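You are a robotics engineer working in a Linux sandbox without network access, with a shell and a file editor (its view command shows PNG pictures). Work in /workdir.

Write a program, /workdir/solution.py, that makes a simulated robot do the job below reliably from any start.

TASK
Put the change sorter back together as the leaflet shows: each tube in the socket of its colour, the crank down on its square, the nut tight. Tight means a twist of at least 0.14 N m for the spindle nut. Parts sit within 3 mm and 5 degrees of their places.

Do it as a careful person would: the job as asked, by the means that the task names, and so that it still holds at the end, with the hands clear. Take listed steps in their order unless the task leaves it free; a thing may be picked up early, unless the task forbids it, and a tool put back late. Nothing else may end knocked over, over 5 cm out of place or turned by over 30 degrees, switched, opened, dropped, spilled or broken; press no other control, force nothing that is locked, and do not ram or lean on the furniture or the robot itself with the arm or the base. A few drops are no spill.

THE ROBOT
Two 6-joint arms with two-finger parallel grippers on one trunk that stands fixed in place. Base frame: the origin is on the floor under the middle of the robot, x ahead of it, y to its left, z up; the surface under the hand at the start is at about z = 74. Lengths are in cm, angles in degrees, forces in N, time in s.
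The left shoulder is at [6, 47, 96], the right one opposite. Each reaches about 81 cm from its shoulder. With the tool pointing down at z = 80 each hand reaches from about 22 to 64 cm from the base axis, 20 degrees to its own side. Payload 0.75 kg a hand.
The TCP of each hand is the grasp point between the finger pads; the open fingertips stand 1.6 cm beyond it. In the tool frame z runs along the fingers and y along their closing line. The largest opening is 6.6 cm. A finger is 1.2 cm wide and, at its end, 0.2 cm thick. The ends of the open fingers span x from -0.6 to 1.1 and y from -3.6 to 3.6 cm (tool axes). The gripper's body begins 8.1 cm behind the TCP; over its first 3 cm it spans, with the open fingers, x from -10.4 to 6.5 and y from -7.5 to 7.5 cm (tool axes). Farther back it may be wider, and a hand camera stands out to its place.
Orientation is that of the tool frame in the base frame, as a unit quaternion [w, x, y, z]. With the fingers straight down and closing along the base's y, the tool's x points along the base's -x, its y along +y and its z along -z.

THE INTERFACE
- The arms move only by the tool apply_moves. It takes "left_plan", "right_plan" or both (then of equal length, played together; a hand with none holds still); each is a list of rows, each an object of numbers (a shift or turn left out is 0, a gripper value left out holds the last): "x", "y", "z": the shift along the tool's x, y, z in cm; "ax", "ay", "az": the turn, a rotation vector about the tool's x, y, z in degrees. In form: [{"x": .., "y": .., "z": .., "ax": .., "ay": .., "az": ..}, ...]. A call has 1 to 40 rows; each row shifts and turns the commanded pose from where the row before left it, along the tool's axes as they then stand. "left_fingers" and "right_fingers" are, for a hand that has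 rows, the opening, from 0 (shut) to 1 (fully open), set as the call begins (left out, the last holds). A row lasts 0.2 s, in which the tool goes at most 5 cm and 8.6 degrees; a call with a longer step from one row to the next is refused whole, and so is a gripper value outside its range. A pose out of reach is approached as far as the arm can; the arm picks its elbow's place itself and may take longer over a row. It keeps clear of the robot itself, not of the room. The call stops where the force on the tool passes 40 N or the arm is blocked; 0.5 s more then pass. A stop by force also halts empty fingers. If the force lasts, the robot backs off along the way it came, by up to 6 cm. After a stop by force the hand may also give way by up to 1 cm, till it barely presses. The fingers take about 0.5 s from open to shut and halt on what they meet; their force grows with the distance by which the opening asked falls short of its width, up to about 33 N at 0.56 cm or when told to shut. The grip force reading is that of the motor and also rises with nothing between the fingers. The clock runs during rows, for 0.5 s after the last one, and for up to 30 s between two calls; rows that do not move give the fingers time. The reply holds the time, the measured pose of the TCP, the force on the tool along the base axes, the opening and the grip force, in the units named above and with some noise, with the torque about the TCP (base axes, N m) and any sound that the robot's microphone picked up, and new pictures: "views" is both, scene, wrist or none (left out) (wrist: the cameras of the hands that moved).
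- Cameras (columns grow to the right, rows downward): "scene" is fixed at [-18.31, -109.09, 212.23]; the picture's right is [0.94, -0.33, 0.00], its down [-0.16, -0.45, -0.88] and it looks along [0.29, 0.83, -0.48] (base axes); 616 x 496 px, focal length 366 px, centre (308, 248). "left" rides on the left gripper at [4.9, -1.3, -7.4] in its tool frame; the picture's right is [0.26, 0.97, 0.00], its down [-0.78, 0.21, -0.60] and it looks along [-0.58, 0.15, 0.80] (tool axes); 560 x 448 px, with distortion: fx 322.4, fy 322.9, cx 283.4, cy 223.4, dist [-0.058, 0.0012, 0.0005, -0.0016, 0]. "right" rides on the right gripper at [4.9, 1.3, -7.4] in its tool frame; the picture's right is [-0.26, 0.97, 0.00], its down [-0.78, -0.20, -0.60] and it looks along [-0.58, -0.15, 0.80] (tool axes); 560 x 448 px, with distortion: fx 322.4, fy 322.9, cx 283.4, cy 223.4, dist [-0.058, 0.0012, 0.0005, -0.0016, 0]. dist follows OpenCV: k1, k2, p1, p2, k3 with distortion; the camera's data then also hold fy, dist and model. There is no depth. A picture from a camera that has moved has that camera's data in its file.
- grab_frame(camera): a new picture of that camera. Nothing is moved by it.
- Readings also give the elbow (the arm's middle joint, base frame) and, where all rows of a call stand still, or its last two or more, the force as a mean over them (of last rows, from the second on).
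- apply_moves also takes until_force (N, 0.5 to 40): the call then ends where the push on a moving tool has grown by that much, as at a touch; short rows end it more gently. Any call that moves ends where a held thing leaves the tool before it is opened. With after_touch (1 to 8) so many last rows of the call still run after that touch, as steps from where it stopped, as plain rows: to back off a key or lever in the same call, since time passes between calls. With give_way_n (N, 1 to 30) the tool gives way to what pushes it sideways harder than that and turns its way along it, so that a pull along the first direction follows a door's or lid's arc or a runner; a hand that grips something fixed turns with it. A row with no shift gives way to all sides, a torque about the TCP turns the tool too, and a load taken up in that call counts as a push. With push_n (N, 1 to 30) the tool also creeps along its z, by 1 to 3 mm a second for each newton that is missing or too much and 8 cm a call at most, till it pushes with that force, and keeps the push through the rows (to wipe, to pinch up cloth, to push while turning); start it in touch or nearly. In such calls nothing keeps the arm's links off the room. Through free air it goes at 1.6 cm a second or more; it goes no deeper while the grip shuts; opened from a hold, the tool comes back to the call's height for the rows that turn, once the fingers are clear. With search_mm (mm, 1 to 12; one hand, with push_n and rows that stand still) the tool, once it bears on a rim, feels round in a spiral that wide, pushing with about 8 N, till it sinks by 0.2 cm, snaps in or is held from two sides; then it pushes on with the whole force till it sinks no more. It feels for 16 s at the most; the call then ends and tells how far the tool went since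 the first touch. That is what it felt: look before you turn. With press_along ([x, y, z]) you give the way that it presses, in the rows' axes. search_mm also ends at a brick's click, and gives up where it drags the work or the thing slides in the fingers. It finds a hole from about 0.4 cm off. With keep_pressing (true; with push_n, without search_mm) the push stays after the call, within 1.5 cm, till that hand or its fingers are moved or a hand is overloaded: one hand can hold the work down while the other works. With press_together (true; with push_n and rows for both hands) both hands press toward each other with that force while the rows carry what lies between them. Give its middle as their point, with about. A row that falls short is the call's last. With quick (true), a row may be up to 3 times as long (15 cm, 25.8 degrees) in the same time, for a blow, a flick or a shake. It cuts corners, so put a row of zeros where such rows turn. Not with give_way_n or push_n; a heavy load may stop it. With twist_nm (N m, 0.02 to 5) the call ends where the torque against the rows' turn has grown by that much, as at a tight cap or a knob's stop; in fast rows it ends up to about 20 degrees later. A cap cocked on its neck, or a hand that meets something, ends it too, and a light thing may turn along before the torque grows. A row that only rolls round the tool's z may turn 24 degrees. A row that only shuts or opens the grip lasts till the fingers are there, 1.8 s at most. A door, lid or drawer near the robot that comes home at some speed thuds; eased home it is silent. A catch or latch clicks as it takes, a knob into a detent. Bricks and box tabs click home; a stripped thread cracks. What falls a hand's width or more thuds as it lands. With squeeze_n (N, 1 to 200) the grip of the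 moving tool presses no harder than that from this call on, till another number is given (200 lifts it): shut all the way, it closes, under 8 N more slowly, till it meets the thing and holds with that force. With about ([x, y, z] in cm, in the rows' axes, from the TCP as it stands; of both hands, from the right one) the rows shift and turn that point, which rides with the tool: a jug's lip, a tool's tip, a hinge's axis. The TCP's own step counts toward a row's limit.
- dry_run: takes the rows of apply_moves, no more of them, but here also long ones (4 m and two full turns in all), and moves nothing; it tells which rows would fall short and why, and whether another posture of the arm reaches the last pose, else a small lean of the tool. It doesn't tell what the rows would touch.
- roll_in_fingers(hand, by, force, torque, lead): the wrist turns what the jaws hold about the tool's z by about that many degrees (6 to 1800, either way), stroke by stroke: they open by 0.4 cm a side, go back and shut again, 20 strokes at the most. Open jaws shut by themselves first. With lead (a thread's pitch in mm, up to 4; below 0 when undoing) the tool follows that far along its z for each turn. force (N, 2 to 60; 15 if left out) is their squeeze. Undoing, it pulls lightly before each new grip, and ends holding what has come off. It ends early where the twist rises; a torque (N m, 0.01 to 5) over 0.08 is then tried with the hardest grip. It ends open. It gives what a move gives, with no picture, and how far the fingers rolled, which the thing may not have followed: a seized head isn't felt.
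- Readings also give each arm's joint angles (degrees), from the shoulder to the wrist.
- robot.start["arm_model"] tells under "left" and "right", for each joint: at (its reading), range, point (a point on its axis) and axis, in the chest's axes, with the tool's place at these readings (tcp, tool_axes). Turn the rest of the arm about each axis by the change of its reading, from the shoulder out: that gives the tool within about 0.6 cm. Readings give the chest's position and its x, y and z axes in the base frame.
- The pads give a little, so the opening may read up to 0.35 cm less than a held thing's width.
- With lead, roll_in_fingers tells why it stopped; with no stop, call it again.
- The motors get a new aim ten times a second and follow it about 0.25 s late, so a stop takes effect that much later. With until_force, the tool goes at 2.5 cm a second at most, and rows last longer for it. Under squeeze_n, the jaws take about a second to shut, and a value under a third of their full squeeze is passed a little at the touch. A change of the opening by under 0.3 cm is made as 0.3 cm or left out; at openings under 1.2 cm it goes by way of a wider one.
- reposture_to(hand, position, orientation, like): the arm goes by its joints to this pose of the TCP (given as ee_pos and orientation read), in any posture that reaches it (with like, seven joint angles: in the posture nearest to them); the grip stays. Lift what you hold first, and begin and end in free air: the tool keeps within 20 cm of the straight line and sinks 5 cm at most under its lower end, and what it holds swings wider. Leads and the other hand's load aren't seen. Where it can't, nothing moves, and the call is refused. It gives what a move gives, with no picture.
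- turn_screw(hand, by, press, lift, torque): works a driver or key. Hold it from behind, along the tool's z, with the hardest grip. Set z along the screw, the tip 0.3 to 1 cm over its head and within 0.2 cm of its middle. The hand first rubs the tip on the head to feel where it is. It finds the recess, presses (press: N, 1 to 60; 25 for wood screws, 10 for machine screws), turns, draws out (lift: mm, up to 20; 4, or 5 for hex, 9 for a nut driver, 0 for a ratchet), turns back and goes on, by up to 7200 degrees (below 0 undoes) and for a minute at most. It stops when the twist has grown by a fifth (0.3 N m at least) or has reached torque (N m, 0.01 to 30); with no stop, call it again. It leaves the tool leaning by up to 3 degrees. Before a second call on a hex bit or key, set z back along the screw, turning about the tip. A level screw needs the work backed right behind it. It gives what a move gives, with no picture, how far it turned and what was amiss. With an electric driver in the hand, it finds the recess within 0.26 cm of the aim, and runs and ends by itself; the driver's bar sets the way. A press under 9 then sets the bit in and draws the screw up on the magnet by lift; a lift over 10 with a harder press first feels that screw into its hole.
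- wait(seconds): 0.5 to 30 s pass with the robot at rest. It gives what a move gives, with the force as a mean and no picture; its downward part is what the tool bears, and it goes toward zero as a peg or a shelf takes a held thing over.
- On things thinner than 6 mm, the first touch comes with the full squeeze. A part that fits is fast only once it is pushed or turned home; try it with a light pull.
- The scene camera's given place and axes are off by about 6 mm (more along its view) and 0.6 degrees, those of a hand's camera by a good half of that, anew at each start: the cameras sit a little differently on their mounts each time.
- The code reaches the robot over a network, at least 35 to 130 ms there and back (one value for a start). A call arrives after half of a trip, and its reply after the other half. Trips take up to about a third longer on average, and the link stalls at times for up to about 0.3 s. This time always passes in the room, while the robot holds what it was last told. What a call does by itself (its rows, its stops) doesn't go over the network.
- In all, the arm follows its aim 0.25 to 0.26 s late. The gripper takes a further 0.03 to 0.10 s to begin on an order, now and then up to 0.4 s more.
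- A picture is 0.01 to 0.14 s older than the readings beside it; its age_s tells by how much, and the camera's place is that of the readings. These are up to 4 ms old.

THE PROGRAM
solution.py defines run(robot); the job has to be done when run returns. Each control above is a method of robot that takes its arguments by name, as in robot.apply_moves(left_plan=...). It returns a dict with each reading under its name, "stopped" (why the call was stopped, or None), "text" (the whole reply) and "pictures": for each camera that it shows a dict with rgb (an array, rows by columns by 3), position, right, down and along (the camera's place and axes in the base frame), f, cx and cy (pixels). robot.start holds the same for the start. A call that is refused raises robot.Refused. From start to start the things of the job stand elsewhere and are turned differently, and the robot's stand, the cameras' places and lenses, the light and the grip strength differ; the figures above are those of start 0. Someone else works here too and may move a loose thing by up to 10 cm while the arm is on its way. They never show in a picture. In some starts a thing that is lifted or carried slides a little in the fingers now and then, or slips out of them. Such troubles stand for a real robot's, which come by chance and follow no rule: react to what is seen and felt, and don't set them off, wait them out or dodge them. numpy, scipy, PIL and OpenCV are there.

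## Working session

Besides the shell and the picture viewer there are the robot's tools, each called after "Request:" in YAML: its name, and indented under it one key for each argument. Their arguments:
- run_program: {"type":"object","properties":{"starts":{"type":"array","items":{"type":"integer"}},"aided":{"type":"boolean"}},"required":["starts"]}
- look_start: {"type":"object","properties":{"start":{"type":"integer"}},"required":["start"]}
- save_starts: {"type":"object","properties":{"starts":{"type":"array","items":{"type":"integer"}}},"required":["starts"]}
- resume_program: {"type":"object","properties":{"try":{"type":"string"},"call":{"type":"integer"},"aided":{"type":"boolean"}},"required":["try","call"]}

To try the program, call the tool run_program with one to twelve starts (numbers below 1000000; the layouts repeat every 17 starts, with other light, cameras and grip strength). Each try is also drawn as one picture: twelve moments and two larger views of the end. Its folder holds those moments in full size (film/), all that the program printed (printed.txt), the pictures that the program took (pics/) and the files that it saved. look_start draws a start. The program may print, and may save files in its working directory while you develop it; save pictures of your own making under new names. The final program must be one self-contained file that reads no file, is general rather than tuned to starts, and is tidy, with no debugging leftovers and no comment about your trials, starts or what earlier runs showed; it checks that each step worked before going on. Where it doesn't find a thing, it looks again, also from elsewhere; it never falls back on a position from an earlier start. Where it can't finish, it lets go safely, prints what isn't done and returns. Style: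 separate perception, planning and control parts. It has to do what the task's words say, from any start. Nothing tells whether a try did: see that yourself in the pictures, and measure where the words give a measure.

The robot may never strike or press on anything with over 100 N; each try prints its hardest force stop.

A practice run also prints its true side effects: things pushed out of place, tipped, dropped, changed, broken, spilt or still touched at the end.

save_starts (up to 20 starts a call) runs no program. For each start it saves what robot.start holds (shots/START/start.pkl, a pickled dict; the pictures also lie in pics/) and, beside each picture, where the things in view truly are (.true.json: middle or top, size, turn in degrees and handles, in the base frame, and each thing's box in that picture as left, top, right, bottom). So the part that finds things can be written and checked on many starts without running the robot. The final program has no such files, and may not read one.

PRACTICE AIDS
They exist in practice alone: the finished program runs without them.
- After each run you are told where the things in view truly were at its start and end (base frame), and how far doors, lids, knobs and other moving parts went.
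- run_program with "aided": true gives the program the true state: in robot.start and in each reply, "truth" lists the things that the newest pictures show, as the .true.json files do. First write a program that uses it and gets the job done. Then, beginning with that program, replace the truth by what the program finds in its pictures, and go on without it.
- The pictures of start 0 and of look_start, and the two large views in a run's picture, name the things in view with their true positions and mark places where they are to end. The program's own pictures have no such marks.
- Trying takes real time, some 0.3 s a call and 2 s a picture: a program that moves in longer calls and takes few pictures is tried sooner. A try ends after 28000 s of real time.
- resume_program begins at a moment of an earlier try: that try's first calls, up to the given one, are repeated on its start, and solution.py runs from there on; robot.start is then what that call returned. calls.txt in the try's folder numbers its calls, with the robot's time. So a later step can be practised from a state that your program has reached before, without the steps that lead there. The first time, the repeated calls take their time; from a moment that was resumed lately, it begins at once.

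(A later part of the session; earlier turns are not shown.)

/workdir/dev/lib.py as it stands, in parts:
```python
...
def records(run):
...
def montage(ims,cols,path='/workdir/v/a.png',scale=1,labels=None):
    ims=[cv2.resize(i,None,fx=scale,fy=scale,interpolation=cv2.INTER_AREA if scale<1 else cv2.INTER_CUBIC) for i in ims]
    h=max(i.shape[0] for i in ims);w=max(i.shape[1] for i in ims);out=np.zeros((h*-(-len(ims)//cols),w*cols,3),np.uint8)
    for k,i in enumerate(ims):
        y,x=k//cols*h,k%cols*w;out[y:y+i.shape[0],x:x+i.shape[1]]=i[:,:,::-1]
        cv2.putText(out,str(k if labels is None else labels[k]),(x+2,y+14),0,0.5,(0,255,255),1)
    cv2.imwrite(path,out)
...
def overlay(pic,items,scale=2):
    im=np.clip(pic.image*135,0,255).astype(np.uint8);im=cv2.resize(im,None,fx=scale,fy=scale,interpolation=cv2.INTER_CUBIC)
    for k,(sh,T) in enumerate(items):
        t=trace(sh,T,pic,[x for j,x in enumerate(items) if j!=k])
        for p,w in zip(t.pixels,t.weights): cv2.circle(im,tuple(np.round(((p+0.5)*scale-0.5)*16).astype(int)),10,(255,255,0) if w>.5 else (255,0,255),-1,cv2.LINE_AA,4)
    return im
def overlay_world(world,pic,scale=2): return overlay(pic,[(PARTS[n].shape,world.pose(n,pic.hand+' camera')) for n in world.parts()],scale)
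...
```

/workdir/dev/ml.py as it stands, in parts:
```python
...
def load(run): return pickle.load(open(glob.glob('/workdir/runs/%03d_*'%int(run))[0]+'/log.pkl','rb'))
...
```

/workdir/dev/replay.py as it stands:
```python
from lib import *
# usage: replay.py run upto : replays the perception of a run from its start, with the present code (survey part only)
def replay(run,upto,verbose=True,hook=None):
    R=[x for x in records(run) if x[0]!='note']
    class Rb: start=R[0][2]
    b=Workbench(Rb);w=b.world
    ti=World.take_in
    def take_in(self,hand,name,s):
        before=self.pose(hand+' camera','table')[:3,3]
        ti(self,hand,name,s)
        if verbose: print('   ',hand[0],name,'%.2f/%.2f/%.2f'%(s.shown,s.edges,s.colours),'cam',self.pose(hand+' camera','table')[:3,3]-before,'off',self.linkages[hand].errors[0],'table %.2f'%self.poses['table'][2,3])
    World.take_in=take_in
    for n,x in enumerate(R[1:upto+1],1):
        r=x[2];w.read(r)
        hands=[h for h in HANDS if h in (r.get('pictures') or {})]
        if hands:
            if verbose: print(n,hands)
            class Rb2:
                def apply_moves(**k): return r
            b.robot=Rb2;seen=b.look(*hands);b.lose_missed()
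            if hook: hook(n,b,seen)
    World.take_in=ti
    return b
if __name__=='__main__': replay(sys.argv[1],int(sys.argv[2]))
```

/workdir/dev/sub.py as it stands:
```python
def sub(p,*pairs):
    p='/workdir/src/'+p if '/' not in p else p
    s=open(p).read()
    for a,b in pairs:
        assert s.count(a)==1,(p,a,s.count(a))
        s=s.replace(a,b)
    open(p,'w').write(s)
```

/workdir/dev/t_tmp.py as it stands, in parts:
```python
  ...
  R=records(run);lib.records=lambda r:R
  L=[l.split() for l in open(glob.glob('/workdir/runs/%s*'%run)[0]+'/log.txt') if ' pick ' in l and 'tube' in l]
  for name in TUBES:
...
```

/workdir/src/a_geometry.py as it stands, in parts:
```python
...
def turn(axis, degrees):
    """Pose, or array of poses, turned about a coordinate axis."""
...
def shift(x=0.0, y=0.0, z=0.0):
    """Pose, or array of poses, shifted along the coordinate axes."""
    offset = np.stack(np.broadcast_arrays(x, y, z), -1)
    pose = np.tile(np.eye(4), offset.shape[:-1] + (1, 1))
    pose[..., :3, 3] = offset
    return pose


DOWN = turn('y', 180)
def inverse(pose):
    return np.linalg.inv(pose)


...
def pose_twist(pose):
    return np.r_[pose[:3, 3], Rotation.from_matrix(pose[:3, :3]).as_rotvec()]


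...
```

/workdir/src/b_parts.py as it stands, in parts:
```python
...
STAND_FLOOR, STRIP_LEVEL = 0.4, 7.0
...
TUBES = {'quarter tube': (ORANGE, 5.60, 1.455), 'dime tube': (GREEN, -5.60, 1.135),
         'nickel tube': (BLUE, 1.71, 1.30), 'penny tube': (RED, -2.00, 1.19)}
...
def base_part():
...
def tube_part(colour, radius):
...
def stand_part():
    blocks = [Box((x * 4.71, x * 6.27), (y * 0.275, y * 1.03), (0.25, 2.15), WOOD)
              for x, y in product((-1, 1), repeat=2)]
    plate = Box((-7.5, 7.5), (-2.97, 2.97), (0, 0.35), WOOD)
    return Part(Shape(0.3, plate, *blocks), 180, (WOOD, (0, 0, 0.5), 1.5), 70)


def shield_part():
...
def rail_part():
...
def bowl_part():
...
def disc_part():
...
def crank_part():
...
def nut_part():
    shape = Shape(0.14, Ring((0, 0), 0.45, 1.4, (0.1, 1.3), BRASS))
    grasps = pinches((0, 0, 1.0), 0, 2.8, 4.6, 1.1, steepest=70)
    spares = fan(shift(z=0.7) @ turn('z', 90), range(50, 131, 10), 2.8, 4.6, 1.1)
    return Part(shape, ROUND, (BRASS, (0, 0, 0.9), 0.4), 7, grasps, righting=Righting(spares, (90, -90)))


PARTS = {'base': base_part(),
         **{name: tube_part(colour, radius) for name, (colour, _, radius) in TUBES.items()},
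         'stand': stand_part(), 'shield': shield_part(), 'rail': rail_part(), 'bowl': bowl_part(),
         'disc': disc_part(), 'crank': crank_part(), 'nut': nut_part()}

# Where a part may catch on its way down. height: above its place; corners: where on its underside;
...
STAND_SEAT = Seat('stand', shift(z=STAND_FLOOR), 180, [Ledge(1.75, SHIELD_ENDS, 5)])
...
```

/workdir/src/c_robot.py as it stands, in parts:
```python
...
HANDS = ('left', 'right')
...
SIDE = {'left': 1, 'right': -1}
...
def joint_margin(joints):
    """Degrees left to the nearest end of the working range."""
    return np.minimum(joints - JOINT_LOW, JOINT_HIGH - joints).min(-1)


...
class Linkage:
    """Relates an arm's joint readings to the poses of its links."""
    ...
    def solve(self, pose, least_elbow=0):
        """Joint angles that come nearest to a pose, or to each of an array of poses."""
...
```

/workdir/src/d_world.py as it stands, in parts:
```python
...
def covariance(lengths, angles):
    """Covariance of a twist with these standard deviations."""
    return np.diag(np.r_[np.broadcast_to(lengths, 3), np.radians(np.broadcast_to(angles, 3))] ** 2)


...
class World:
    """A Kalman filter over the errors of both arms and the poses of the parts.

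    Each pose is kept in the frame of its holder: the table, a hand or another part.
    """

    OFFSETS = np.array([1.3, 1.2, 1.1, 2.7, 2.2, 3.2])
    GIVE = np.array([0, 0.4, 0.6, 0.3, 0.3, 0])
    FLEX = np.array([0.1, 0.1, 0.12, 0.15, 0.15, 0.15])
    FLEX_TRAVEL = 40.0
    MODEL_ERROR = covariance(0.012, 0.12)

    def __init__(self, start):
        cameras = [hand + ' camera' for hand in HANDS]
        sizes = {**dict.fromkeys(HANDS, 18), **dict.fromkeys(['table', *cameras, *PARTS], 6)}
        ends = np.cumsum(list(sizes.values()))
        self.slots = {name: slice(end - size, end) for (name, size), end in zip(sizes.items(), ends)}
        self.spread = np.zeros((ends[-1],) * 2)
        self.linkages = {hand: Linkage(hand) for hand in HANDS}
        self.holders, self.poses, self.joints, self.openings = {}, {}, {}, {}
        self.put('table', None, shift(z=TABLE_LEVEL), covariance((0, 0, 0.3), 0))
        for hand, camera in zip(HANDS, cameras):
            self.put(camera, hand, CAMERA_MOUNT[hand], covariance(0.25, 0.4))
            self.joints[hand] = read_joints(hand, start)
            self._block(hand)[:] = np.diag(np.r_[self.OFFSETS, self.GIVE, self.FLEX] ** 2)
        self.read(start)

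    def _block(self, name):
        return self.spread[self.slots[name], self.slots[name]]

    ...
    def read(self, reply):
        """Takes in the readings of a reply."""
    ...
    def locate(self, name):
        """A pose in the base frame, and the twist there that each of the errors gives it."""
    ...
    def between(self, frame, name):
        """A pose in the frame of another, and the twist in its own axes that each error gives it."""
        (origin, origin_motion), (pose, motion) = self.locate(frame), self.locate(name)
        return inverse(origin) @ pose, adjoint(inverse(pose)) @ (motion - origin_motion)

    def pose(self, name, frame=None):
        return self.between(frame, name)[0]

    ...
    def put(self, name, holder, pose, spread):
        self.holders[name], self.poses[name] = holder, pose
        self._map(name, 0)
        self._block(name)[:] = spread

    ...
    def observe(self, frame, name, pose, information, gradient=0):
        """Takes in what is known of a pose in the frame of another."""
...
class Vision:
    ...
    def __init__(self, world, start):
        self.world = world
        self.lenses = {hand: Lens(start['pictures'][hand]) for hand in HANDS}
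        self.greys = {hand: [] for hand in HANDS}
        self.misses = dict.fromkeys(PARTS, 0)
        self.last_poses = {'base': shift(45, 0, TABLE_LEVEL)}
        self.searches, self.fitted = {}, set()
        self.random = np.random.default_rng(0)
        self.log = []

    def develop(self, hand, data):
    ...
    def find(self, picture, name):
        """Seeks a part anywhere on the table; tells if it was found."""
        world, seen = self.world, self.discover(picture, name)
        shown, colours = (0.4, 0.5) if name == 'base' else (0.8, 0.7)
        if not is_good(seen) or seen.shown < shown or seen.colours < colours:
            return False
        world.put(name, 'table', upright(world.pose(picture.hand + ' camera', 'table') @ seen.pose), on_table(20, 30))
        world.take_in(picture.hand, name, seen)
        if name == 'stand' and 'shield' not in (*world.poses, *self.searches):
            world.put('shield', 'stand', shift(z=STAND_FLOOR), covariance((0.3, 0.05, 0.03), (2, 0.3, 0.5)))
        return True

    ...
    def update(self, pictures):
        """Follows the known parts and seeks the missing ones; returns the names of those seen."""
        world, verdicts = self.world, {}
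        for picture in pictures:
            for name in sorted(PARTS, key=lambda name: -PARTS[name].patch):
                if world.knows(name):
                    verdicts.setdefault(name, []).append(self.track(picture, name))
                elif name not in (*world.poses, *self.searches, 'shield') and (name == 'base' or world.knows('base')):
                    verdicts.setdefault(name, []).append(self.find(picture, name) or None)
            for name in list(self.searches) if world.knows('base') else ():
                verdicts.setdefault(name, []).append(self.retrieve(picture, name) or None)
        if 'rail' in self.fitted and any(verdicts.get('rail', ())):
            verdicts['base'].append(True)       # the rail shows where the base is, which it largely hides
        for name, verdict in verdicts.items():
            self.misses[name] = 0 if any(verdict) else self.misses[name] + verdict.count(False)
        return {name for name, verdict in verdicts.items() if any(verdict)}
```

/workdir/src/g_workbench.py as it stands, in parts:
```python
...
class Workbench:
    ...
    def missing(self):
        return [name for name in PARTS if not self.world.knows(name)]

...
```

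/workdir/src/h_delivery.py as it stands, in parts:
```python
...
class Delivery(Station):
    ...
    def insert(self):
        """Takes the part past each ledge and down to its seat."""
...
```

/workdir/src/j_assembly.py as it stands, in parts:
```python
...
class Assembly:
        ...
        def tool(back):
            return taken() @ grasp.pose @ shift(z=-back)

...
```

```bash
cd /workdir/dev; cat > cal2.py <<'EOF'
from lib import *
rows={}
for d in sorted(glob.glob('/workdir/runs/03[1257]_*/final_state.pkl')):
    s=int(d.split('start')[1].split('/')[0])
    if s==313: continue
    F=pickle.load(open(d,'rb'))
    for h in HANDS:
        l=Linkage(h);l.errors=F['errors'][h].copy();l.errors[2]=0;n=Linkage(h)
        P=np.array([shift(x,y*SIDE[h],z)@turn('z',w)@DOWN for x in (30,42,54) for y in (5,25,40) for z in (80,100) for w in (-60,0,60)])
        q=n.solve(P);q=q[joint_margin(q)>0];e=l.tool(q)[:,:3,3]-n.tool(q)[:,:3,3];e[:,2]-=F['world']['poses']['table'][2,3]-74
        rows[s%17,h,s]=(e.mean(0),e.std(0),l.errors[0],l.errors[1],F['world']['poses']['table'][2,3])
for k in sorted(rows): print(k,*rows[k][:4],'%.2f'%rows[k][4])
E=np.array([r[2] for r in rows.values()]);print(np.sqrt((E**2).mean(0)));print(np.corrcoef(E.T))
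print(np.sqrt((np.array([r[0] for r in rows.values()])**2).mean(0)))
w=World(records('037_start313')[0][2])
for h in HANDS:
    w.joints[h]=Linkage(h).solve(shift(42,20*SIDE[h],100)@DOWN)
    T,m=w.locate(h+' camera');m=m[:3]+np.cross(m[3:].T,T[:3,3]).T;print(np.sqrt(np.diag(m@w.spread@m.T)))
EOF
python3 cal2.py
```

```text
(0, 'left', 51) [-0.11  0.07 -0.03] [0.03 0.04 0.02] [-0.2  -0.03  0.03  0.5   0.45 -0.18] [ 0.    0.12 -0.1  -0.02  0.08  0.  ] 74.02
(0, 'left', 68) [-0.05  0.01  0.05] [0.03 0.04 0.01] [-0.27  0.23 -0.32  0.57  0.4  -0.13] [ 0.   -0.11  0.15 -0.12 -0.16  0.  ] 73.93
(0, 'right', 51) [-0.05 -0.1   0.02] [0.06 0.08 0.08] [ 0.56  0.02 -0.27 -1.55  0.95 -0.45] [ 0.    0.4  -0.32  0.07  0.08  0.  ] 74.02
(0, 'right', 68) [-0.02 -0.19  0.11] [0.07 0.08 0.05] [ 0.5   0.2  -0.3  -1.73  0.9  -0.53] [ 0.    0.06 -0.17 -0.09 -0.09  0.  ] 73.93
(1, 'left', 52) [ 0.6  -0.59 -0.06] [0.24 0.25 0.02] [-1.05 -0.2   0.57  1.83 -3.11  6.04] [ 0.    0.13 -0.18  0.32 -0.14  0.  ] 73.98
(1, 'left', 307) [ 0.63 -0.59 -0.07] [0.24 0.25 0.05] [-1.06 -0.3   0.24  1.91 -3.16  6.07] [ 0.    0.32  0.26  0.24 -0.15  0.  ] 73.96
(1, 'right', 52) [ 0.02 -0.16  0.14] [0.2  0.3  0.02] [-2.23 -0.44  0.52  4.82 -0.01  3.29] [ 0.    0.27 -0.3  -0.08  0.08  0.  ] 73.98
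(1, 'right', 307) [ 0.04 -0.19  0.16] [0.21 0.3  0.02] [-2.31 -0.44  0.4   4.89  0.05  3.18] [ 0.    0.3  -0.19 -0.03 -0.01  0.  ] 73.96
(2, 'left', 70) [-0.63 -0.18  0.15] [0.07 0.21 0.07] [ 0.14 -0.51  0.69 -1.92  0.89  0.68] [ 0.    0.04 -0.35  0.17 -0.24  0.  ] 74.02
(2, 'right', 70) [-0.96 -1.06 -0.07] [0.39 0.33 0.04] [-0.93 -0.18  0.05  0.56  3.72 -3.67] [ 0.    0.2   0.29  0.13 -0.08  0.  ] 74.02
(3, 'left', 54) [ 0.18  0.3  -0.  ] [0.14 0.18 0.06] [-1.11  0.04  0.17  3.9  -0.11 -1.81] [ 0.    0.26 -0.17  0.19  0.07  0.  ] 73.87
(3, 'right', 54) [0.08 0.28 0.08] [0.09 0.1  0.06] [-0.54  0.15 -0.    2.02 -0.26  2.53] [ 0.    0.15 -0.36 -0.15  0.05  0.  ] 73.87
(4, 'left', 55) [-0.13 -0.63  0.05] [0.25 0.12 0.07] [-0.86  0.39 -0.44 -0.06  0.11  0.16] [ 0.    0.03 -0.17  0.07 -0.1   0.  ] 73.91
(4, 'left', 72) [-0.29 -0.63  0.04] [0.24 0.15 0.05] [-0.94 -0.12  0.05 -0.14  0.1   0.13] [ 0.    0.34 -0.39  0.08 -0.03  0.  ] 74.00
(4, 'right', 55) [-0.52 -1.4  -0.08] [0.47 0.19 0.15] [ 0.25  0.42  0.2  -3.83  3.97  1.24] [ 0.    0.39 -0.96  0.44  0.45  0.  ] 73.91
(4, 'right', 72) [-0.66 -1.34 -0.17] [0.44 0.23 0.09] [ 0.41  0.2  -0.13 -3.79  3.74  1.32] [0.   0.28 0.09 0.31 0.1  0.  ] 74.00
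(5, 'left', 56) [0.03 0.61 0.05] [0.2  0.1  0.05] [ 0.34  0.52 -0.58  1.07  1.42 -3.53] [ 0.   -0.15  0.16 -0.13 -0.24  0.  ] 73.86
(5, 'left', 311) [-0.06  0.6   0.09] [0.2  0.08 0.04] [ 0.3   0.02 -0.12  0.99  1.42 -3.49] [ 0.    0.19 -0.23  0.16  0.04  0.  ] 73.95
(5, 'right', 56) [ 0.46  0.74 -0.  ] [0.28 0.18 0.07] [ 0.87  0.07 -0.05 -0.69 -2.36  5.39] [ 0.    0.25  0.03 -0.37 -0.11  0.  ] 73.86
(5, 'right', 311) [ 0.36  0.64 -0.03] [0.24 0.17 0.04] [ 0.83 -0.3   0.56 -0.73 -2.37  5.46] [ 0.    0.38 -0.36  0.04 -0.06  0.  ] 73.95
(6, 'left', 57) [-0.03 -0.23  0.08] [0.13 0.18 0.07] [ 1.27 -0.32  0.32 -3.82 -0.59  0.89] [ 0.   -0.13  0.07  0.01 -0.24  0.  ] 74.07
(6, 'left', 74) [-0.03 -0.27  0.13] [0.14 0.17 0.08] [ 1.19 -0.41  0.17 -3.74 -0.61  0.97] [ 0.   -0.09  0.26  0.06  0.12  0.  ] 74.08
(6, 'left', 312) [-0.01 -0.22  0.11] [0.11 0.18 0.04] [ 1.23 -0.35  0.64 -3.65 -0.56  0.9 ] [ 0.    0.1  -0.48  0.   -0.45  0.  ] 74.01
(6, 'right', 57) [ 0.1  -0.06 -0.05] [0.06 0.04 0.07] [-0.19 -0.53  0.56  0.09 -1.1   1.06] [0.   0.07 0.2  0.24 0.19 0.  ] 74.07
(6, 'right', 74) [ 0.1  -0.07 -0.04] [0.07 0.04 0.07] [-0.25 -0.48  0.65  0.19 -1.05  0.95] [0.   0.03 0.04 0.23 0.09 0.  ] 74.08
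(6, 'right', 312) [ 0.11 -0.08  0.  ] [0.07 0.04 0.05] [-0.21 -0.61  0.79  0.06 -1.11  1.03] [ 0.    0.26 -0.12  0.08  0.11  0.  ] 74.01
(7, 'left', 58) [-0.05  0.01 -0.01] [0.02 0.02 0.01] [-0.11 -0.31  0.31  0.23 -0.17 -0.36] [ 0.    0.22 -0.1   0.03 -0.08  0.  ] 74.03
(7, 'right', 58) [-0.05 -0.06  0.01] [0.03 0.02 0.01] [ 0.13 -0.22  0.28 -0.41  0.03  0.48] [ 0.    0.14 -0.19  0.04  0.14  0.  ] 74.03
(8, 'left', 59) [ 0.05 -0.3   0.  ] [0.11 0.03 0.04] [ 0.03  0.   -0.24 -0.91 -0.64 -2.29] [ 0.   -0.17  0.43  0.18  0.01  0.  ] 74.04
(8, 'left', 314) [ 0.07 -0.33 -0.02] [0.12 0.04 0.04] [-0.01  0.29 -0.45 -0.87 -0.62 -2.3 ] [ 0.   -0.41  0.59  0.14 -0.04  0.  ] 74.01
(8, 'right', 59) [-0.05 -0.31 -0.01] [0.1  0.05 0.03] [-0.14 -0.33 -0.02 -0.51  0.57  0.66] [0.   0.41 0.08 0.17 0.13 0.  ] 74.04
(8, 'right', 314) [-0.05 -0.29 -0.04] [0.1  0.04 0.04] [-0.11 -0.19 -0.02 -0.54  0.55  0.71] [0.   0.36 0.03 0.13 0.09 0.  ] 74.01
(9, 'left', 60) [ 0.21 -0.35 -0.  ] [0.22 0.25 0.07] [-1.78 -0.11  0.18  3.65 -1.15  3.16] [ 0.    0.41 -0.21  0.07  0.13  0.  ] 73.91
(9, 'left', 315) [ 0.21 -0.38 -0.04] [0.24 0.24 0.07] [-1.8   0.16  0.16  3.59 -1.09  3.2 ] [ 0.    0.22 -0.32  0.03  0.12  0.  ] 73.90
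(9, 'right', 60) [-0.21 -0.44  0.09] [0.15 0.07 0.04] [ 0.06 -0.01  0.2  -1.11  1.38 -0.53] [ 0.    0.19 -0.48  0.21  0.13  0.  ] 73.91
(9, 'right', 315) [-0.22 -0.47  0.11] [0.16 0.07 0.03] [ 0.03 -0.07  0.2  -1.11  1.35 -0.52] [ 0.    0.16 -0.34  0.34  0.21  0.  ] 73.90
(10, 'left', 61) [-0.14  0.32  0.02] [0.1  0.08 0.07] [-0.31  0.12 -0.48  1.46  1.36 -1.67] [ 0.    0.25  0.12 -0.04 -0.2   0.  ] 73.96
(10, 'left', 316) [-0.19  0.37 -0.03] [0.11 0.09 0.04] [-0.3   0.16 -0.47  1.47  1.28 -1.69] [ 0.    0.08  0.39 -0.03 -0.18  0.  ] 73.96
(10, 'right', 61) [-0.21 -0.03  0.09] [0.03 0.08 0.04] [ 0.44 -0.36  0.25 -0.79  0.59  1.8 ] [ 0.    0.46 -0.34  0.04 -0.14  0.  ] 73.96
(10, 'right', 316) [-0.17  0.04  0.06] [0.04 0.07 0.03] [ 0.47 -0.14  0.07 -0.71  0.53  1.81] [ 0.    0.27 -0.25  0.19  0.2   0.  ] 73.96
(11, 'left', 62) [ 0.55 -0.42 -0.05] [0.27 0.27 0.18] [-1.66  0.8  -0.54  3.72 -0.81  0.87] [ 0.    0.29 -0.67 -0.19 -0.24  0.  ] 73.84
(11, 'left', 317) [ 0.66 -0.46 -0.06] [0.29 0.29 0.22] [-1.66  0.97 -1.03  3.79 -0.74  0.89] [ 0.    0.35 -0.39 -0.02 -0.11  0.  ] 73.82
(11, 'right', 62) [ 0.23 -0.25 -0.05] [0.15 0.1  0.08] [ 0.3  -0.03  0.75 -1.87 -0.52  5.62] [ 0.    0.41 -0.87 -0.15  0.03  0.  ] 73.84
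(11, 'right', 317) [ 0.28 -0.26 -0.07] [0.14 0.11 0.07] [ 0.26  0.14  0.55 -1.9  -0.65  5.52] [ 0.    0.23 -0.6  -0.05  0.03  0.  ] 73.82
(12, 'left', 63) [0.13 0.1  0.06] [0.08 0.07 0.01] [ 0.51 -0.37  0.61 -0.69 -0.64  3.04] [ 0.    0.22 -0.39  0.07 -0.1   0.  ] 73.96
(12, 'left', 80) [0.14 0.04 0.01] [0.06 0.07 0.01] [ 0.42 -0.18  0.49 -0.66 -0.74  2.9 ] [ 0.    0.07 -0.26  0.15  0.06  0.  ] 73.95
(12, 'left', 318) [0.14 0.13 0.05] [0.09 0.08 0.02] [ 0.55 -0.45  0.62 -0.67 -0.77  3.01] [ 0.    0.32 -0.25  0.03 -0.13  0.  ] 73.93
(12, 'right', 63) [0.11 0.19 0.15] [0.07 0.04 0.04] [-0.12 -0.74  0.19  0.69 -0.77  1.78] [ 0.    0.75 -0.   -0.02 -0.15  0.  ] 73.96
(12, 'right', 80) [0.15 0.2  0.04] [0.07 0.05 0.06] [-0.14 -0.4   0.18  0.71 -0.78  1.73] [ 0.    0.57 -0.18 -0.14 -0.2   0.  ] 73.95
(12, 'right', 318) [0.26 0.19 0.  ] [0.06 0.08 0.04] [-0.22  0.06  0.16  0.68 -0.87  1.59] [ 0.    0.14 -0.33 -0.16 -0.16  0.  ] 73.93
(13, 'left', 64) [-0.    0.6  -0.02] [0.23 0.1  0.02] [ 0.73 -0.15  0.44  0.07  0.32 -0.46] [ 0.    0.09 -0.06  0.03 -0.16  0.  ] 73.91
(13, 'left', 81) [-0.    0.62 -0.  ] [0.25 0.1  0.01] [ 0.76 -0.2   0.65  0.07  0.32 -0.48] [ 0.    0.13 -0.33 -0.16 -0.1   0.  ] 73.90
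(13, 'left', 319) [-0.05  0.56 -0.03] [0.22 0.09 0.02] [ 0.68 -0.1   0.49 -0.01  0.34 -0.49] [ 0.    0.06 -0.1   0.04 -0.01  0.  ] 73.89
(13, 'right', 64) [0.64 0.83 0.11] [0.36 0.32 0.08] [ 1.86  0.51 -0.21 -3.19 -2.05 -1.68] [ 0.   -0.09 -0.6   0.21  0.19  0.  ] 73.91
(13, 'right', 81) [0.6  0.81 0.12] [0.36 0.31 0.06] [ 1.87  0.35 -0.35 -3.21 -2.09 -1.69] [ 0.   -0.01 -0.24  0.23 -0.33  0.  ] 73.90
(13, 'right', 319) [0.54 0.83 0.13] [0.36 0.3  0.06] [ 1.89  0.1  -0.2  -3.07 -2.21 -1.73] [ 0.    0.2  -0.18  0.43  0.13  0.  ] 73.89
(14, 'left', 48) [-0.95  0.85  0.08] [0.4  0.44 0.09] [ 2.32 -0.24  0.32 -4.31  3.48 -1.4 ] [ 0.   -0.26  0.08  0.59 -0.27  0.  ] 74.12
(14, 'left', 320) [-1.01  0.87  0.06] [0.42 0.44 0.1 ] [ 2.26 -0.56  0.8  -4.19  3.39 -1.48] [ 0.   -0.06 -0.29  0.15 -0.14  0.  ] 74.20
(14, 'right', 48) [-0.14  0.44 -0.05] [0.16 0.1  0.02] [ 0.69 -0.22  0.09 -0.08 -0.41  0.53] [0.   0.09 0.02 0.11 0.19 0.  ] 74.12
(14, 'right', 320) [-0.17  0.47 -0.08] [0.18 0.11 0.03] [ 0.72 -0.35 -0.02 -0.03 -0.41  0.48] [ 0.    0.15  0.22 -0.    0.09  0.  ] 74.20
(15, 'left', 49) [-0.11  0.71  0.02] [0.23 0.09 0.08] [ 0.02  0.65 -0.45  1.87  1.6  -0.69] [ 0.   -0.12  0.23  0.04 -0.06  0.  ] 73.71
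(15, 'left', 66) [-0.2  0.6 -0. ] [0.19 0.1  0.07] [-0.14  0.46 -0.5   1.77  1.77 -0.75] [ 0.   -0.03  0.27  0.24  0.12  0.  ] 73.83
(15, 'left', 321) [-0.22  0.67 -0.01] [0.22 0.09 0.06] [-0.1   0.16 -0.09  1.85  1.66 -0.77] [ 0.    0.2  -0.06  0.11  0.09  0.  ] 73.88
(15, 'right', 49) [-0.05  0.51  0.26] [0.2  0.12 0.09] [ 0.89 -0.11  0.27 -0.53 -0.38  1.49] [ 0.    0.49 -0.69  0.32  0.27  0.  ] 73.71
(15, 'right', 66) [0.09 0.38 0.03] [0.17 0.11 0.09] [ 0.87  0.17 -0.12 -1.12 -0.52  1.6 ] [ 0.    0.32 -0.22 -0.05  0.22  0.  ] 73.83
(15, 'right', 321) [0.06 0.38 0.04] [0.17 0.11 0.04] [ 0.88  0.29  0.01 -1.07 -0.54  1.54] [ 0.   -0.06 -0.28 -0.03  0.44  0.  ] 73.88
(16, 'left', 50) [-0.3   0.26  0.03] [0.12 0.11 0.04] [ 0.51 -0.53  0.24 -0.91  0.62 -1.04] [ 0.    0.3   0.28  0.16 -0.2   0.  ] 74.01
(16, 'right', 50) [-0.28  0.02  0.07] [0.09 0.13 0.07] [-0.59 -0.93  1.1   1.91 -0.51 -4.35] [ 0.    0.37 -0.22  0.14 -0.12  0.  ] 74.01
[0.97 0.37 0.43 2.15 1.49 2.42]
[[ 1.   -0.08  0.11 -0.86  0.1  -0.22]
 [-0.08  1.   -0.8   0.11  0.11 -0.15]
 [ 0.11 -0.8   1.   -0.16 -0.13  0.34]
 [-0.86  0.11 -0.16  1.   -0.2   0.11]
 [ 0.1   0.11 -0.13 -0.2   1.   -0.49]
 [-0.22 -0.15  0.34  0.11 -0.49  1.  ]]
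[0.34 0.51 0.08]
[0.93 1.01 1.12]
[0.93 1.01 1.12]
```

```bash
cd /workdir/dev; cp -r ../src ../src_old5; python3 - <<'EOF'
from sub import sub
sub('/workdir/src/d_world.py',
("OFFSETS = np.array([1.3, 1.2, 1.1, 2.7, 2.2, 3.2])","OFFSETS = np.array([1.3, 0.6, 0.6, 2.7, 2.2, 3.2])"),
("    MODEL_ERROR = covariance(0.012, 0.12)\n","    MODEL_ERROR = covariance(0.012, 0.12)\n    TIP_ERROR = covariance((1.0, 1.0, 0.25), 90)       # how far the TCP is from where it is read\n"),
("""            self._block(hand)[:] = np.diag(np.r_[self.OFFSETS, self.GIVE, self.FLEX] ** 2)
""","""            self._block(hand)[:] = np.diag(np.r_[self.OFFSETS, self.GIVE, self.FLEX] ** 2)
            self.observe(None, hand, self.pose(hand), np.linalg.inv(self.TIP_ERROR))
"""))
EOF
cat > /tmp/p.py <<'EOF'
import sys;sys.path.insert(0,'/workdir/dev')
from lib import *
w=World(records('037_start313')[0][2])
for h in HANDS:
  for T0 in (shift(42,20*SIDE[h],100)@DOWN,shift(55,10*SIDE[h],105)@turn('y',20)@DOWN,shift(30,40*SIDE[h],105)@turn('z',90)@turn('y',-20)@DOWN):
    w.joints[h]=Linkage(h).solve(T0)
    T,m=w.locate(h+' camera');m=m[:3]+np.cross(m[3:].T,T[:3,3]).T;print(np.sqrt(np.diag(m@w.spread@m.T)))
EOF
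python3 /tmp/p.py; python3 replay.py 037_start313 22
```

```text
[0.65 0.71 0.39]
[0.66 0.8  0.49]
[0.59 0.6  0.34]
[0.6  0.66 0.37]
[0.6  0.73 0.44]
[0.57 0.54 0.36]
3 ['left', 'right']
    l left 1.00/0.88/1.00 cam [ 0.51  0.28 -0.3 ] off [-0. -0. -0.  0. -0.  0.] table 74.00
    r right 1.00/0.86/1.00 cam [ 0.18 -0.07 -0.27] off [ 0. -0.  0.  0.  0.  0.] table 74.00
    r base 0.92/0.62/0.97 cam [ 0.02  0.01 -0.06] off [ 0.08  0.01  0.   -0.36 -0.11  0.02] table 74.02
    r bowl 0.84/0.70/0.94 cam [-0.01 -0.02  0.03] off [ 0.09  0.    0.   -0.39  0.01  0.06] table 74.00
6 ['left']
    l left 1.00/0.94/0.99 cam [-0.01 -0.   -0.01] off [-0. -0. -0.  0. -0.  0.] table 74.00
    l stand 0.96/0.48/0.96 cam [0.67 0.06 0.12] off [ 0.12 -0.45 -0.03 -0.48 -6.34  8.81] table 73.89
    l dime tube 1.00/0.54/0.87 cam [-0.14  0.01  0.23] off [-0.06 -0.63 -0.07  0.3  -5.99  8.29] table 73.78
    l shield 0.71/0.70/0.99 cam [-0.06  0.03  0.16] off [-0.03 -0.71 -0.08  0.35 -5.75  7.86] table 73.73
    l rail 1.00/0.74/0.98 cam [ 0.2   0.03 -0.68] off [-0.19 -0.41 -0.03  1.02 -6.47  9.61] table 73.91
8 ['left']
    l left 1.00/0.96/0.98 cam [-0.  0. -0.] off [-0.19 -0.41 -0.03  1.02 -6.47  9.61] table 73.91
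    l shield 0.94/0.69/0.99 cam [ 0.26 -0.45 -0.05] off [-0.14 -0.52  0.05  0.79 -7.9   5.7 ] table 73.93
    l rail 0.98/0.62/1.00 cam [ 0.04 -0.06 -0.11] off [-0.08 -0.51  0.14  0.57 -8.13  4.97] table 73.98
    l nut 0.89/0.68/1.00 cam [ 0.01 -0.02  0.  ] off [-0.11 -0.52  0.15  0.7  -8.19  4.73] table 73.97
10 ['left']
    l left 1.00/0.93/1.00 cam [-0. -0. -0.] off [-0.11 -0.52  0.15  0.69 -8.19  4.73] table 73.97
    l shield 0.63/0.64/1.00 cam [-0.4   0.35  0.1 ] off [-0.48 -0.63  0.2   1.11 -6.73  7.63] table 73.97
    l rail 0.55/0.65/1.00 cam [-0.    0.03 -0.05] off [-0.47 -0.61  0.22  1.06 -6.66  7.85] table 73.99
    l nut 1.00/0.71/1.00 cam [-0.06 -0.03 -0.  ] off [-0.58 -0.61  0.22  1.07 -6.55  7.94] table 73.99
lose dime tube
lose stand
13 ['right']
    r right 1.00/0.94/1.00 cam [-0.   -0.01 -0.01] off [ 0.08  0.01  0.   -0.34  0.    0.06] table 73.99
    r bowl 0.91/0.81/0.90 cam [ 0.01 -0.03  0.1 ] off [ 0.09 -0.05  0.02 -0.47  0.01  0.26] table 73.95
    r disc 1.00/0.74/0.97 cam [ 0.    0.01 -0.  ] off [ 0.1  -0.05  0.01 -0.5  -0.    0.23] table 73.96
    r crank 0.97/0.59/1.00 cam [-0.01 -0.01 -0.01] off [ 0.1  -0.06  0.02 -0.48 -0.01  0.25] table 73.96
lose base
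15 ['right']
    r right 1.00/0.95/1.00 cam [-0.  0.  0.] off [ 0.09 -0.06  0.01 -0.46 -0.    0.25] table 73.96
    r bowl 0.70/0.72/0.87 cam [0.07 0.   0.06] off [ 0.1   0.05 -0.11 -0.47  0.07  0.29] table 73.95
    r disc 1.00/0.73/0.99 cam [-0.01 -0.01 -0.01] off [ 0.09  0.   -0.05 -0.48 -0.03  0.25] table 73.92
    r crank 1.00/0.56/1.00 cam [-0.01  0.   -0.01] off [ 0.11 -0.02 -0.01 -0.49 -0.06  0.23] table 73.91
17 ['right']
    r right 1.00/0.93/1.00 cam [-0.  0.  0.] off [ 0.1  -0.01 -0.01 -0.47 -0.05  0.22] table 73.91
    r base 0.42/0.56/0.98 cam [-0.01 -0.   -0.04] off [ 0.11 -0.01  0.01 -0.47 -0.06  0.23] table 73.92
    r bowl 1.00/0.80/0.96 cam [0.03 0.01 0.07] off [ 0.1   0.03 -0.04 -0.45 -0.    0.29] table 73.89
    r disc 1.00/0.74/0.99 cam [-0.03  0.    0.01] off [ 0.14  0.01 -0.05 -0.46  0.04  0.29] table 73.90
20 ['left']
    l left 1.00/0.93/0.96 cam [0. 0. 0.] off [-0.59 -0.55  0.23  1.1  -6.63  7.95] table 73.90
22 ['left']
    l stand 0.97/0.47/0.88 cam [-0.04 -0.02 -0.23] off [-0.66 -0.66  0.43  1.28 -6.9   7.31] table 73.89
    l penny tube 1.00/0.42/0.76 cam [0.12 0.   0.01] off [-0.76 -0.67  0.45  1.2  -7.15  6.04] table 73.89
    l shield 0.93/0.88/0.44 cam [-0.01 -0.04  0.  ] off [-0.82 -0.69  0.43  1.29 -7.11  6.02] table 73.89
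lose rail
```

```bash
cd /workdir/dev; cat > /tmp/p.py <<'EOF'
import sys;sys.path.insert(0,'/workdir/dev')
from replay import *
ims=[]
def hook(n,b,seen):
    if n==6:
        p=b.pictures[0];w=b.world
        ims.append(overlay_world(w,p,3)[450:900,300:1000]);ims.append(overlay(p,[],3)[450:900,300:1000])
replay('037_start313',6,False,hook);montage(ims,2)
EOF
python3 /tmp/p.py
```

```text
(no output)
```

View /workdir/v/a.png

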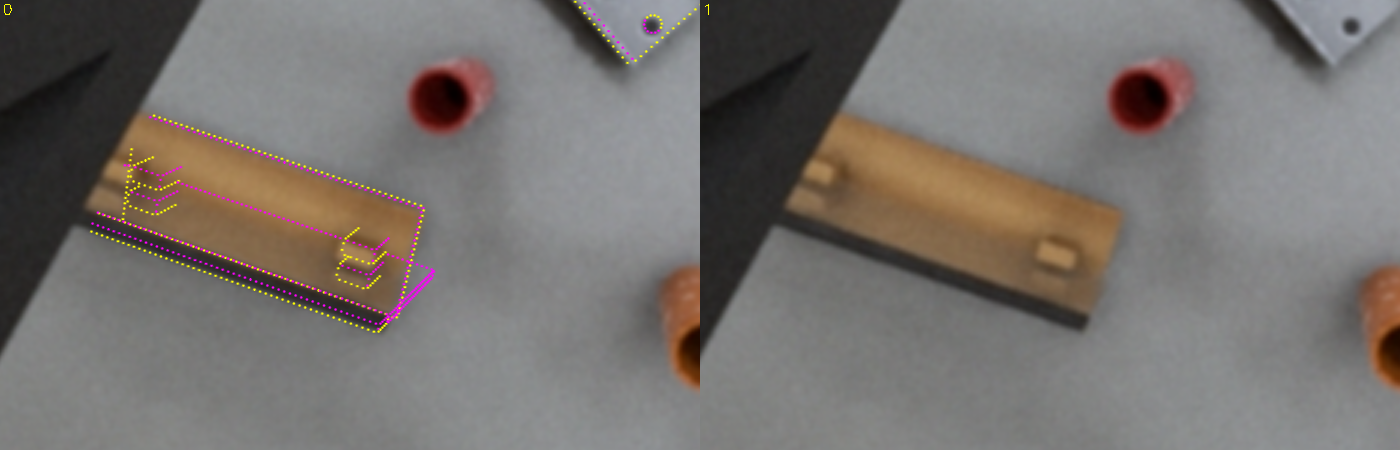

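```bash
cd /workdir/dev; python3 - <<'EOF'
from sub import sub
sub('/workdir/src/d_world.py',
("""        if name == 'stand' and 'shield' not in (*world.poses, *self.searches):
            world.put('shield', 'stand', shift(z=STAND_FLOOR), covariance((0.3, 0.05, 0.03), (2, 0.3, 0.5)))
""",""),
("""        self.random = np.random.default_rng(0)
""","""        self.random = np.random.default_rng(0)
        world.put('shield', 'stand', STAND_SEAT.pose, covariance((0.3, 0.05, 0.03), (2, 0.3, 0.5)))
"""),
("for name in sorted(PARTS, key=lambda name: -PARTS[name].patch):","for name in PARTS:"),
("(*world.poses, *self.searches, 'shield') and","(*world.poses, *self.searches) and"),
)
sub('/workdir/src/b_parts.py',
("""PARTS = {'base': base_part(),
         **{name: tube_part(colour, radius) for name, (colour, _, radius) in TUBES.items()},
         'stand': stand_part(), 'shield': shield_part(), 'rail': rail_part(), 'bowl': bowl_part(),
         'disc': disc_part(), 'crank': crank_part(), 'nut': nut_part()}
""","""# Those that a picture shows most surely come first.
PARTS = {'base': base_part(), 'bowl': bowl_part(), 'disc': disc_part(), 'rail': rail_part(),
         **{name: tube_part(colour, radius) for name, (colour, _, radius) in TUBES.items()},
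         'stand': stand_part(), 'shield': shield_part(), 'nut': nut_part(), 'crank': crank_part()}
"""))
EOF
cat > bench_survey.py <<'EOF'
from replay import *
import re
# replays the surveys; prints the tilt/height error of each camera after each look, the prior chi2 of sightings, and what is missing
def truthcam(b,F,h):
    l=Linkage(h);l.errors=F['errors'][h].copy();l.errors[2]=0
    return inverse(F['world']['poses']['table'])@l.tool(b.world.joints[h])@F['world']['poses'][h+' camera']
runs=sorted(glob.glob('/workdir/runs/03[1257]_*/final_state.pkl'))[int(sys.argv[1])::2]
ob=World.observe
for f in runs:
    d=os.path.dirname(f);F=pickle.load(open(f if '313' not in f else '/workdir/runs/035_start58/final_state.pkl','rb'))
    n=int(re.search(r'(\d+) +\d+ CHECKPOINT surveyed',open(d+'/log.txt').read()).group(1));out=[];chis=[]
    def observe(self,frame,name,pose,information,gradient=0):
        if name in PARTS:
            e,m=self.between(frame,name);D=m@self.spread@m.T;g=gradient-information@pose_twist(inverse(pose)@e)
            s=np.linalg.solve(np.linalg.inv(D)+information,g);chis.append((s@np.linalg.solve(D,s),name,D[0,0]>50))
        ob(self,frame,name,pose,information,gradient)
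    World.observe=observe
    def hook(k,b,seen):
        for p in b.pictures:
            if np.abs(b.world.linkages[p.hand].errors[0]).max()>0.01:
                A,B=b.world.pose(p.hand+' camera','table'),truthcam(b,F,p.hand)
                out.append('%s%.1f/%.1f'%(p.hand[0],A[2,3]-B[2,3],np.degrees(np.linalg.norm(A[2,:3]-B[2,:3]))))
    b=replay(d,n,False,hook)
    print(d[-12:],' '.join(out[:9]),'| missing',b.missing(),'| first',['%s %.0f'%(c[1][:4],c[0]) for c in chis if c[2] and c[0]>7],'later',['%s %.0f'%(c[1][:4],c[0]) for c in chis if not c[2] and c[0]>20],flush=True)
EOF
(timeout 570 python3 bench_survey.py 0 > /tmp/b0.txt 2>&1 & timeout 570 python3 bench_survey.py 1 > /tmp/b1.txt 2>&1; wait); sort /tmp/b0.txt /tmp/b1.txt
```

```text
/031_start51 l-0.0/0.1 l0.0/0.3 l0.1/0.4 r0.4/1.8 r0.3/0.3 r0.2/0.2 | missing [] | first [] later []
/031_start55 l0.0/0.3 r0.1/0.5 l-0.0/0.2 l0.0/0.1 l-0.1/0.1 r0.1/0.1 r0.3/0.4 r0.2/0.4 | missing [] | first [] later ['rail 65']
/031_start57 l0.3/0.1 r0.3/0.5 l0.3/0.0 l0.3/0.1 l0.4/0.1 r0.3/0.4 r0.3/0.2 r0.3/0.3 | missing [] | first [] later []
/031_start60 l0.2/0.8 r0.2/0.6 l0.1/0.2 l0.0/0.2 l-0.0/0.1 r0.2/0.5 r0.0/0.1 r-0.0/0.2 l0.0/0.0 | missing ['dime tube'] | first [] later []
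/031_start62 l0.1/0.4 r0.1/0.3 l0.0/0.3 l-0.0/0.3 l-0.0/0.1 r0.2/0.1 r0.3/0.3 r0.1/0.1 | missing [] | first ['bowl 14'] later []
/031_start63 l0.1/0.4 l0.1/0.4 l0.1/0.2 r0.2/0.4 r0.2/0.5 r0.4/0.6 | missing [] | first [] later []
/031_start64 l0.2/0.3 r0.1/0.3 l0.2/0.0 l0.1/0.0 l0.1/0.1 r0.0/0.3 r0.0/0.4 r-0.0/0.1 | missing [] | first [] later []
/032_start48 r0.1/0.4 l0.1/0.4 l0.2/0.4 l0.2/0.2 r0.2/0.1 r0.2/0.3 r0.2/0.4 | missing [] | first [] later []
/032_start49 l0.1/0.1 r0.1/0.2 l0.1/0.2 l0.1/0.1 l0.1/0.1 r0.2/0.4 r0.2/0.5 r0.2/0.3 | missing [] | first [] later []
/032_start50 l0.1/0.3 r0.2/0.4 l0.1/0.2 l0.1/0.1 l0.1/0.1 r0.1/0.2 r0.1/0.3 r0.2/0.3 | missing [] | first [] later []
/032_start52 r0.1/0.5 l0.2/0.3 l0.2/0.2 l0.3/0.2 r0.2/0.5 r0.2/0.3 r0.1/0.3 | missing [] | first [] later []
/035_start54 l0.1/0.3 r-0.1/0.7 l0.2/0.1 l0.2/0.2 l0.1/0.3 r0.1/0.3 r0.1/0.2 r0.1/0.4 | missing [] | first [] later []
/035_start56 l0.1/0.1 r0.1/0.3 l0.2/0.3 l0.1/0.2 l0.2/0.3 r0.1/0.2 r0.1/0.2 r0.0/0.2 | missing [] | first [] later []
/035_start58 l0.1/0.2 r0.0/0.2 l0.1/0.1 l0.1/0.2 l0.1/0.1 r0.1/0.5 r0.2/0.6 r0.1/0.2 | missing [] | first [] later []
/035_start59 l0.3/0.2 l0.2/0.2 l0.2/0.3 r0.2/0.3 r0.2/0.3 r0.2/0.2 | missing [] | first [] later []
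/035_start61 l0.1/0.3 r0.4/1.0 l0.1/0.3 l0.1/0.2 l0.2/0.2 r0.2/0.3 r0.2/0.3 r0.2/0.3 | missing [] | first ['bowl 15'] later []
/035_start66 l0.0/0.1 r-0.0/0.2 l0.1/0.1 l0.1/0.1 l0.1/0.2 r0.0/0.2 r0.1/0.3 r0.1/0.3 | missing [] | first [] later []
/035_start68 l0.1/0.4 r0.2/0.3 l0.1/0.2 l0.1/0.1 l0.1/0.1 r0.1/0.1 r0.1/0.1 r0.1/0.1 | missing [] | first [] later []
/035_start70 l0.2/0.3 r0.2/0.3 l0.0/0.4 l-0.1/0.2 l0.0/0.2 r0.2/0.3 r0.3/0.3 r0.1/0.0 | missing [] | first [] later []
/035_start72 l0.1/0.1 r0.4/0.7 l0.0/0.4 l-0.1/0.2 l-0.0/0.2 r0.2/0.4 r0.3/0.2 r0.3/0.5 | missing [] | first ['bowl 8'] later ['rail 29']
/035_start74 r0.4/0.5 l0.5/1.6 l0.6/0.7 l0.4/0.5 r0.5/0.7 r0.3/0.2 r0.2/0.4 | missing [] | first [] later ['nut 28']
/035_start80 l0.2/0.5 r0.4/0.7 l0.1/0.2 l0.2/0.0 l0.1/0.1 r0.2/0.1 r0.2/0.2 r0.1/0.2 | missing [] | first [] later []
/035_start81 l0.1/0.4 r0.1/0.3 l0.1/0.1 l0.1/0.1 l0.0/0.1 r-0.0/0.3 r0.1/0.0 r0.0/0.1 | missing [] | first [] later []
037_start307 r0.1/0.1 l0.3/0.4 l0.3/0.1 l0.2/0.3 r0.2/0.5 r0.2/0.3 r0.1/0.3 | missing [] | first [] later []
037_start311 l0.2/0.2 r0.1/0.2 l0.3/0.4 l0.2/0.2 l0.3/0.2 r0.2/0.4 r0.3/0.4 r0.3/0.5 | missing [] | first [] later []
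037_start312 r0.4/0.7 l0.5/0.8 l0.5/0.4 l0.6/0.5 r0.4/0.7 r0.3/0.5 r0.4/0.4 | missing [] | first [] later []
037_start313 r-0.0/0.7 l-0.1/0.3 l-0.1/0.4 l-0.1/0.5 r0.2/0.6 r0.2/0.6 r0.2/0.6 l-0.1/0.3 l-0.2/0.2 | missing [] | first [] later []
037_start314 r0.1/0.3 l0.1/0.1 l0.3/0.2 l0.3/0.3 r0.1/0.1 r0.1/0.1 r0.2/0.1 | missing [] | first [] later []
037_start315 l-0.0/0.2 r-0.0/0.1 l0.0/0.1 l-0.0/0.2 l0.0/0.2 r0.0/0.2 r0.0/0.0 r0.0/0.0 | missing [] | first [] later []
037_start316 l0.1/0.2 r0.1/0.3 l0.1/0.2 l0.1/0.1 l0.1/0.1 r0.1/0.4 r0.1/0.2 r0.1/0.0 | missing [] | first [] later []
037_start317 l0.0/0.3 r0.3/0.7 l0.1/0.2 l0.1/0.2 l0.2/0.4 r0.2/0.1 r0.2/0.2 r0.2/0.2 | missing [] | first ['bowl 12'] later []
037_start318 l0.1/0.4 r0.2/0.4 l0.1/0.1 l0.1/0.3 l0.0/0.1 r0.2/0.2 r0.2/0.2 r0.2/0.4 | missing [] | first [] later []
037_start319 l0.1/0.2 r0.2/0.3 l0.1/0.1 l0.1/0.1 l0.1/0.2 r0.1/0.5 r0.1/0.3 r0.1/0.1 | missing [] | first [] later []
037_start320 r0.2/0.4 l0.4/1.3 l0.5/1.4 l0.7/1.2 r0.4/0.3 r0.2/0.4 r0.4/0.3 | missing [] | first [] later []
037_start321 l-0.0/0.2 r-0.1/0.2 l0.0/0.0 l0.1/0.2 l0.1/0.2 r0.0/0.3 r0.1/0.3 r0.0/0.2 | missing [] | first [] later []
lose base
lose dime tube
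```

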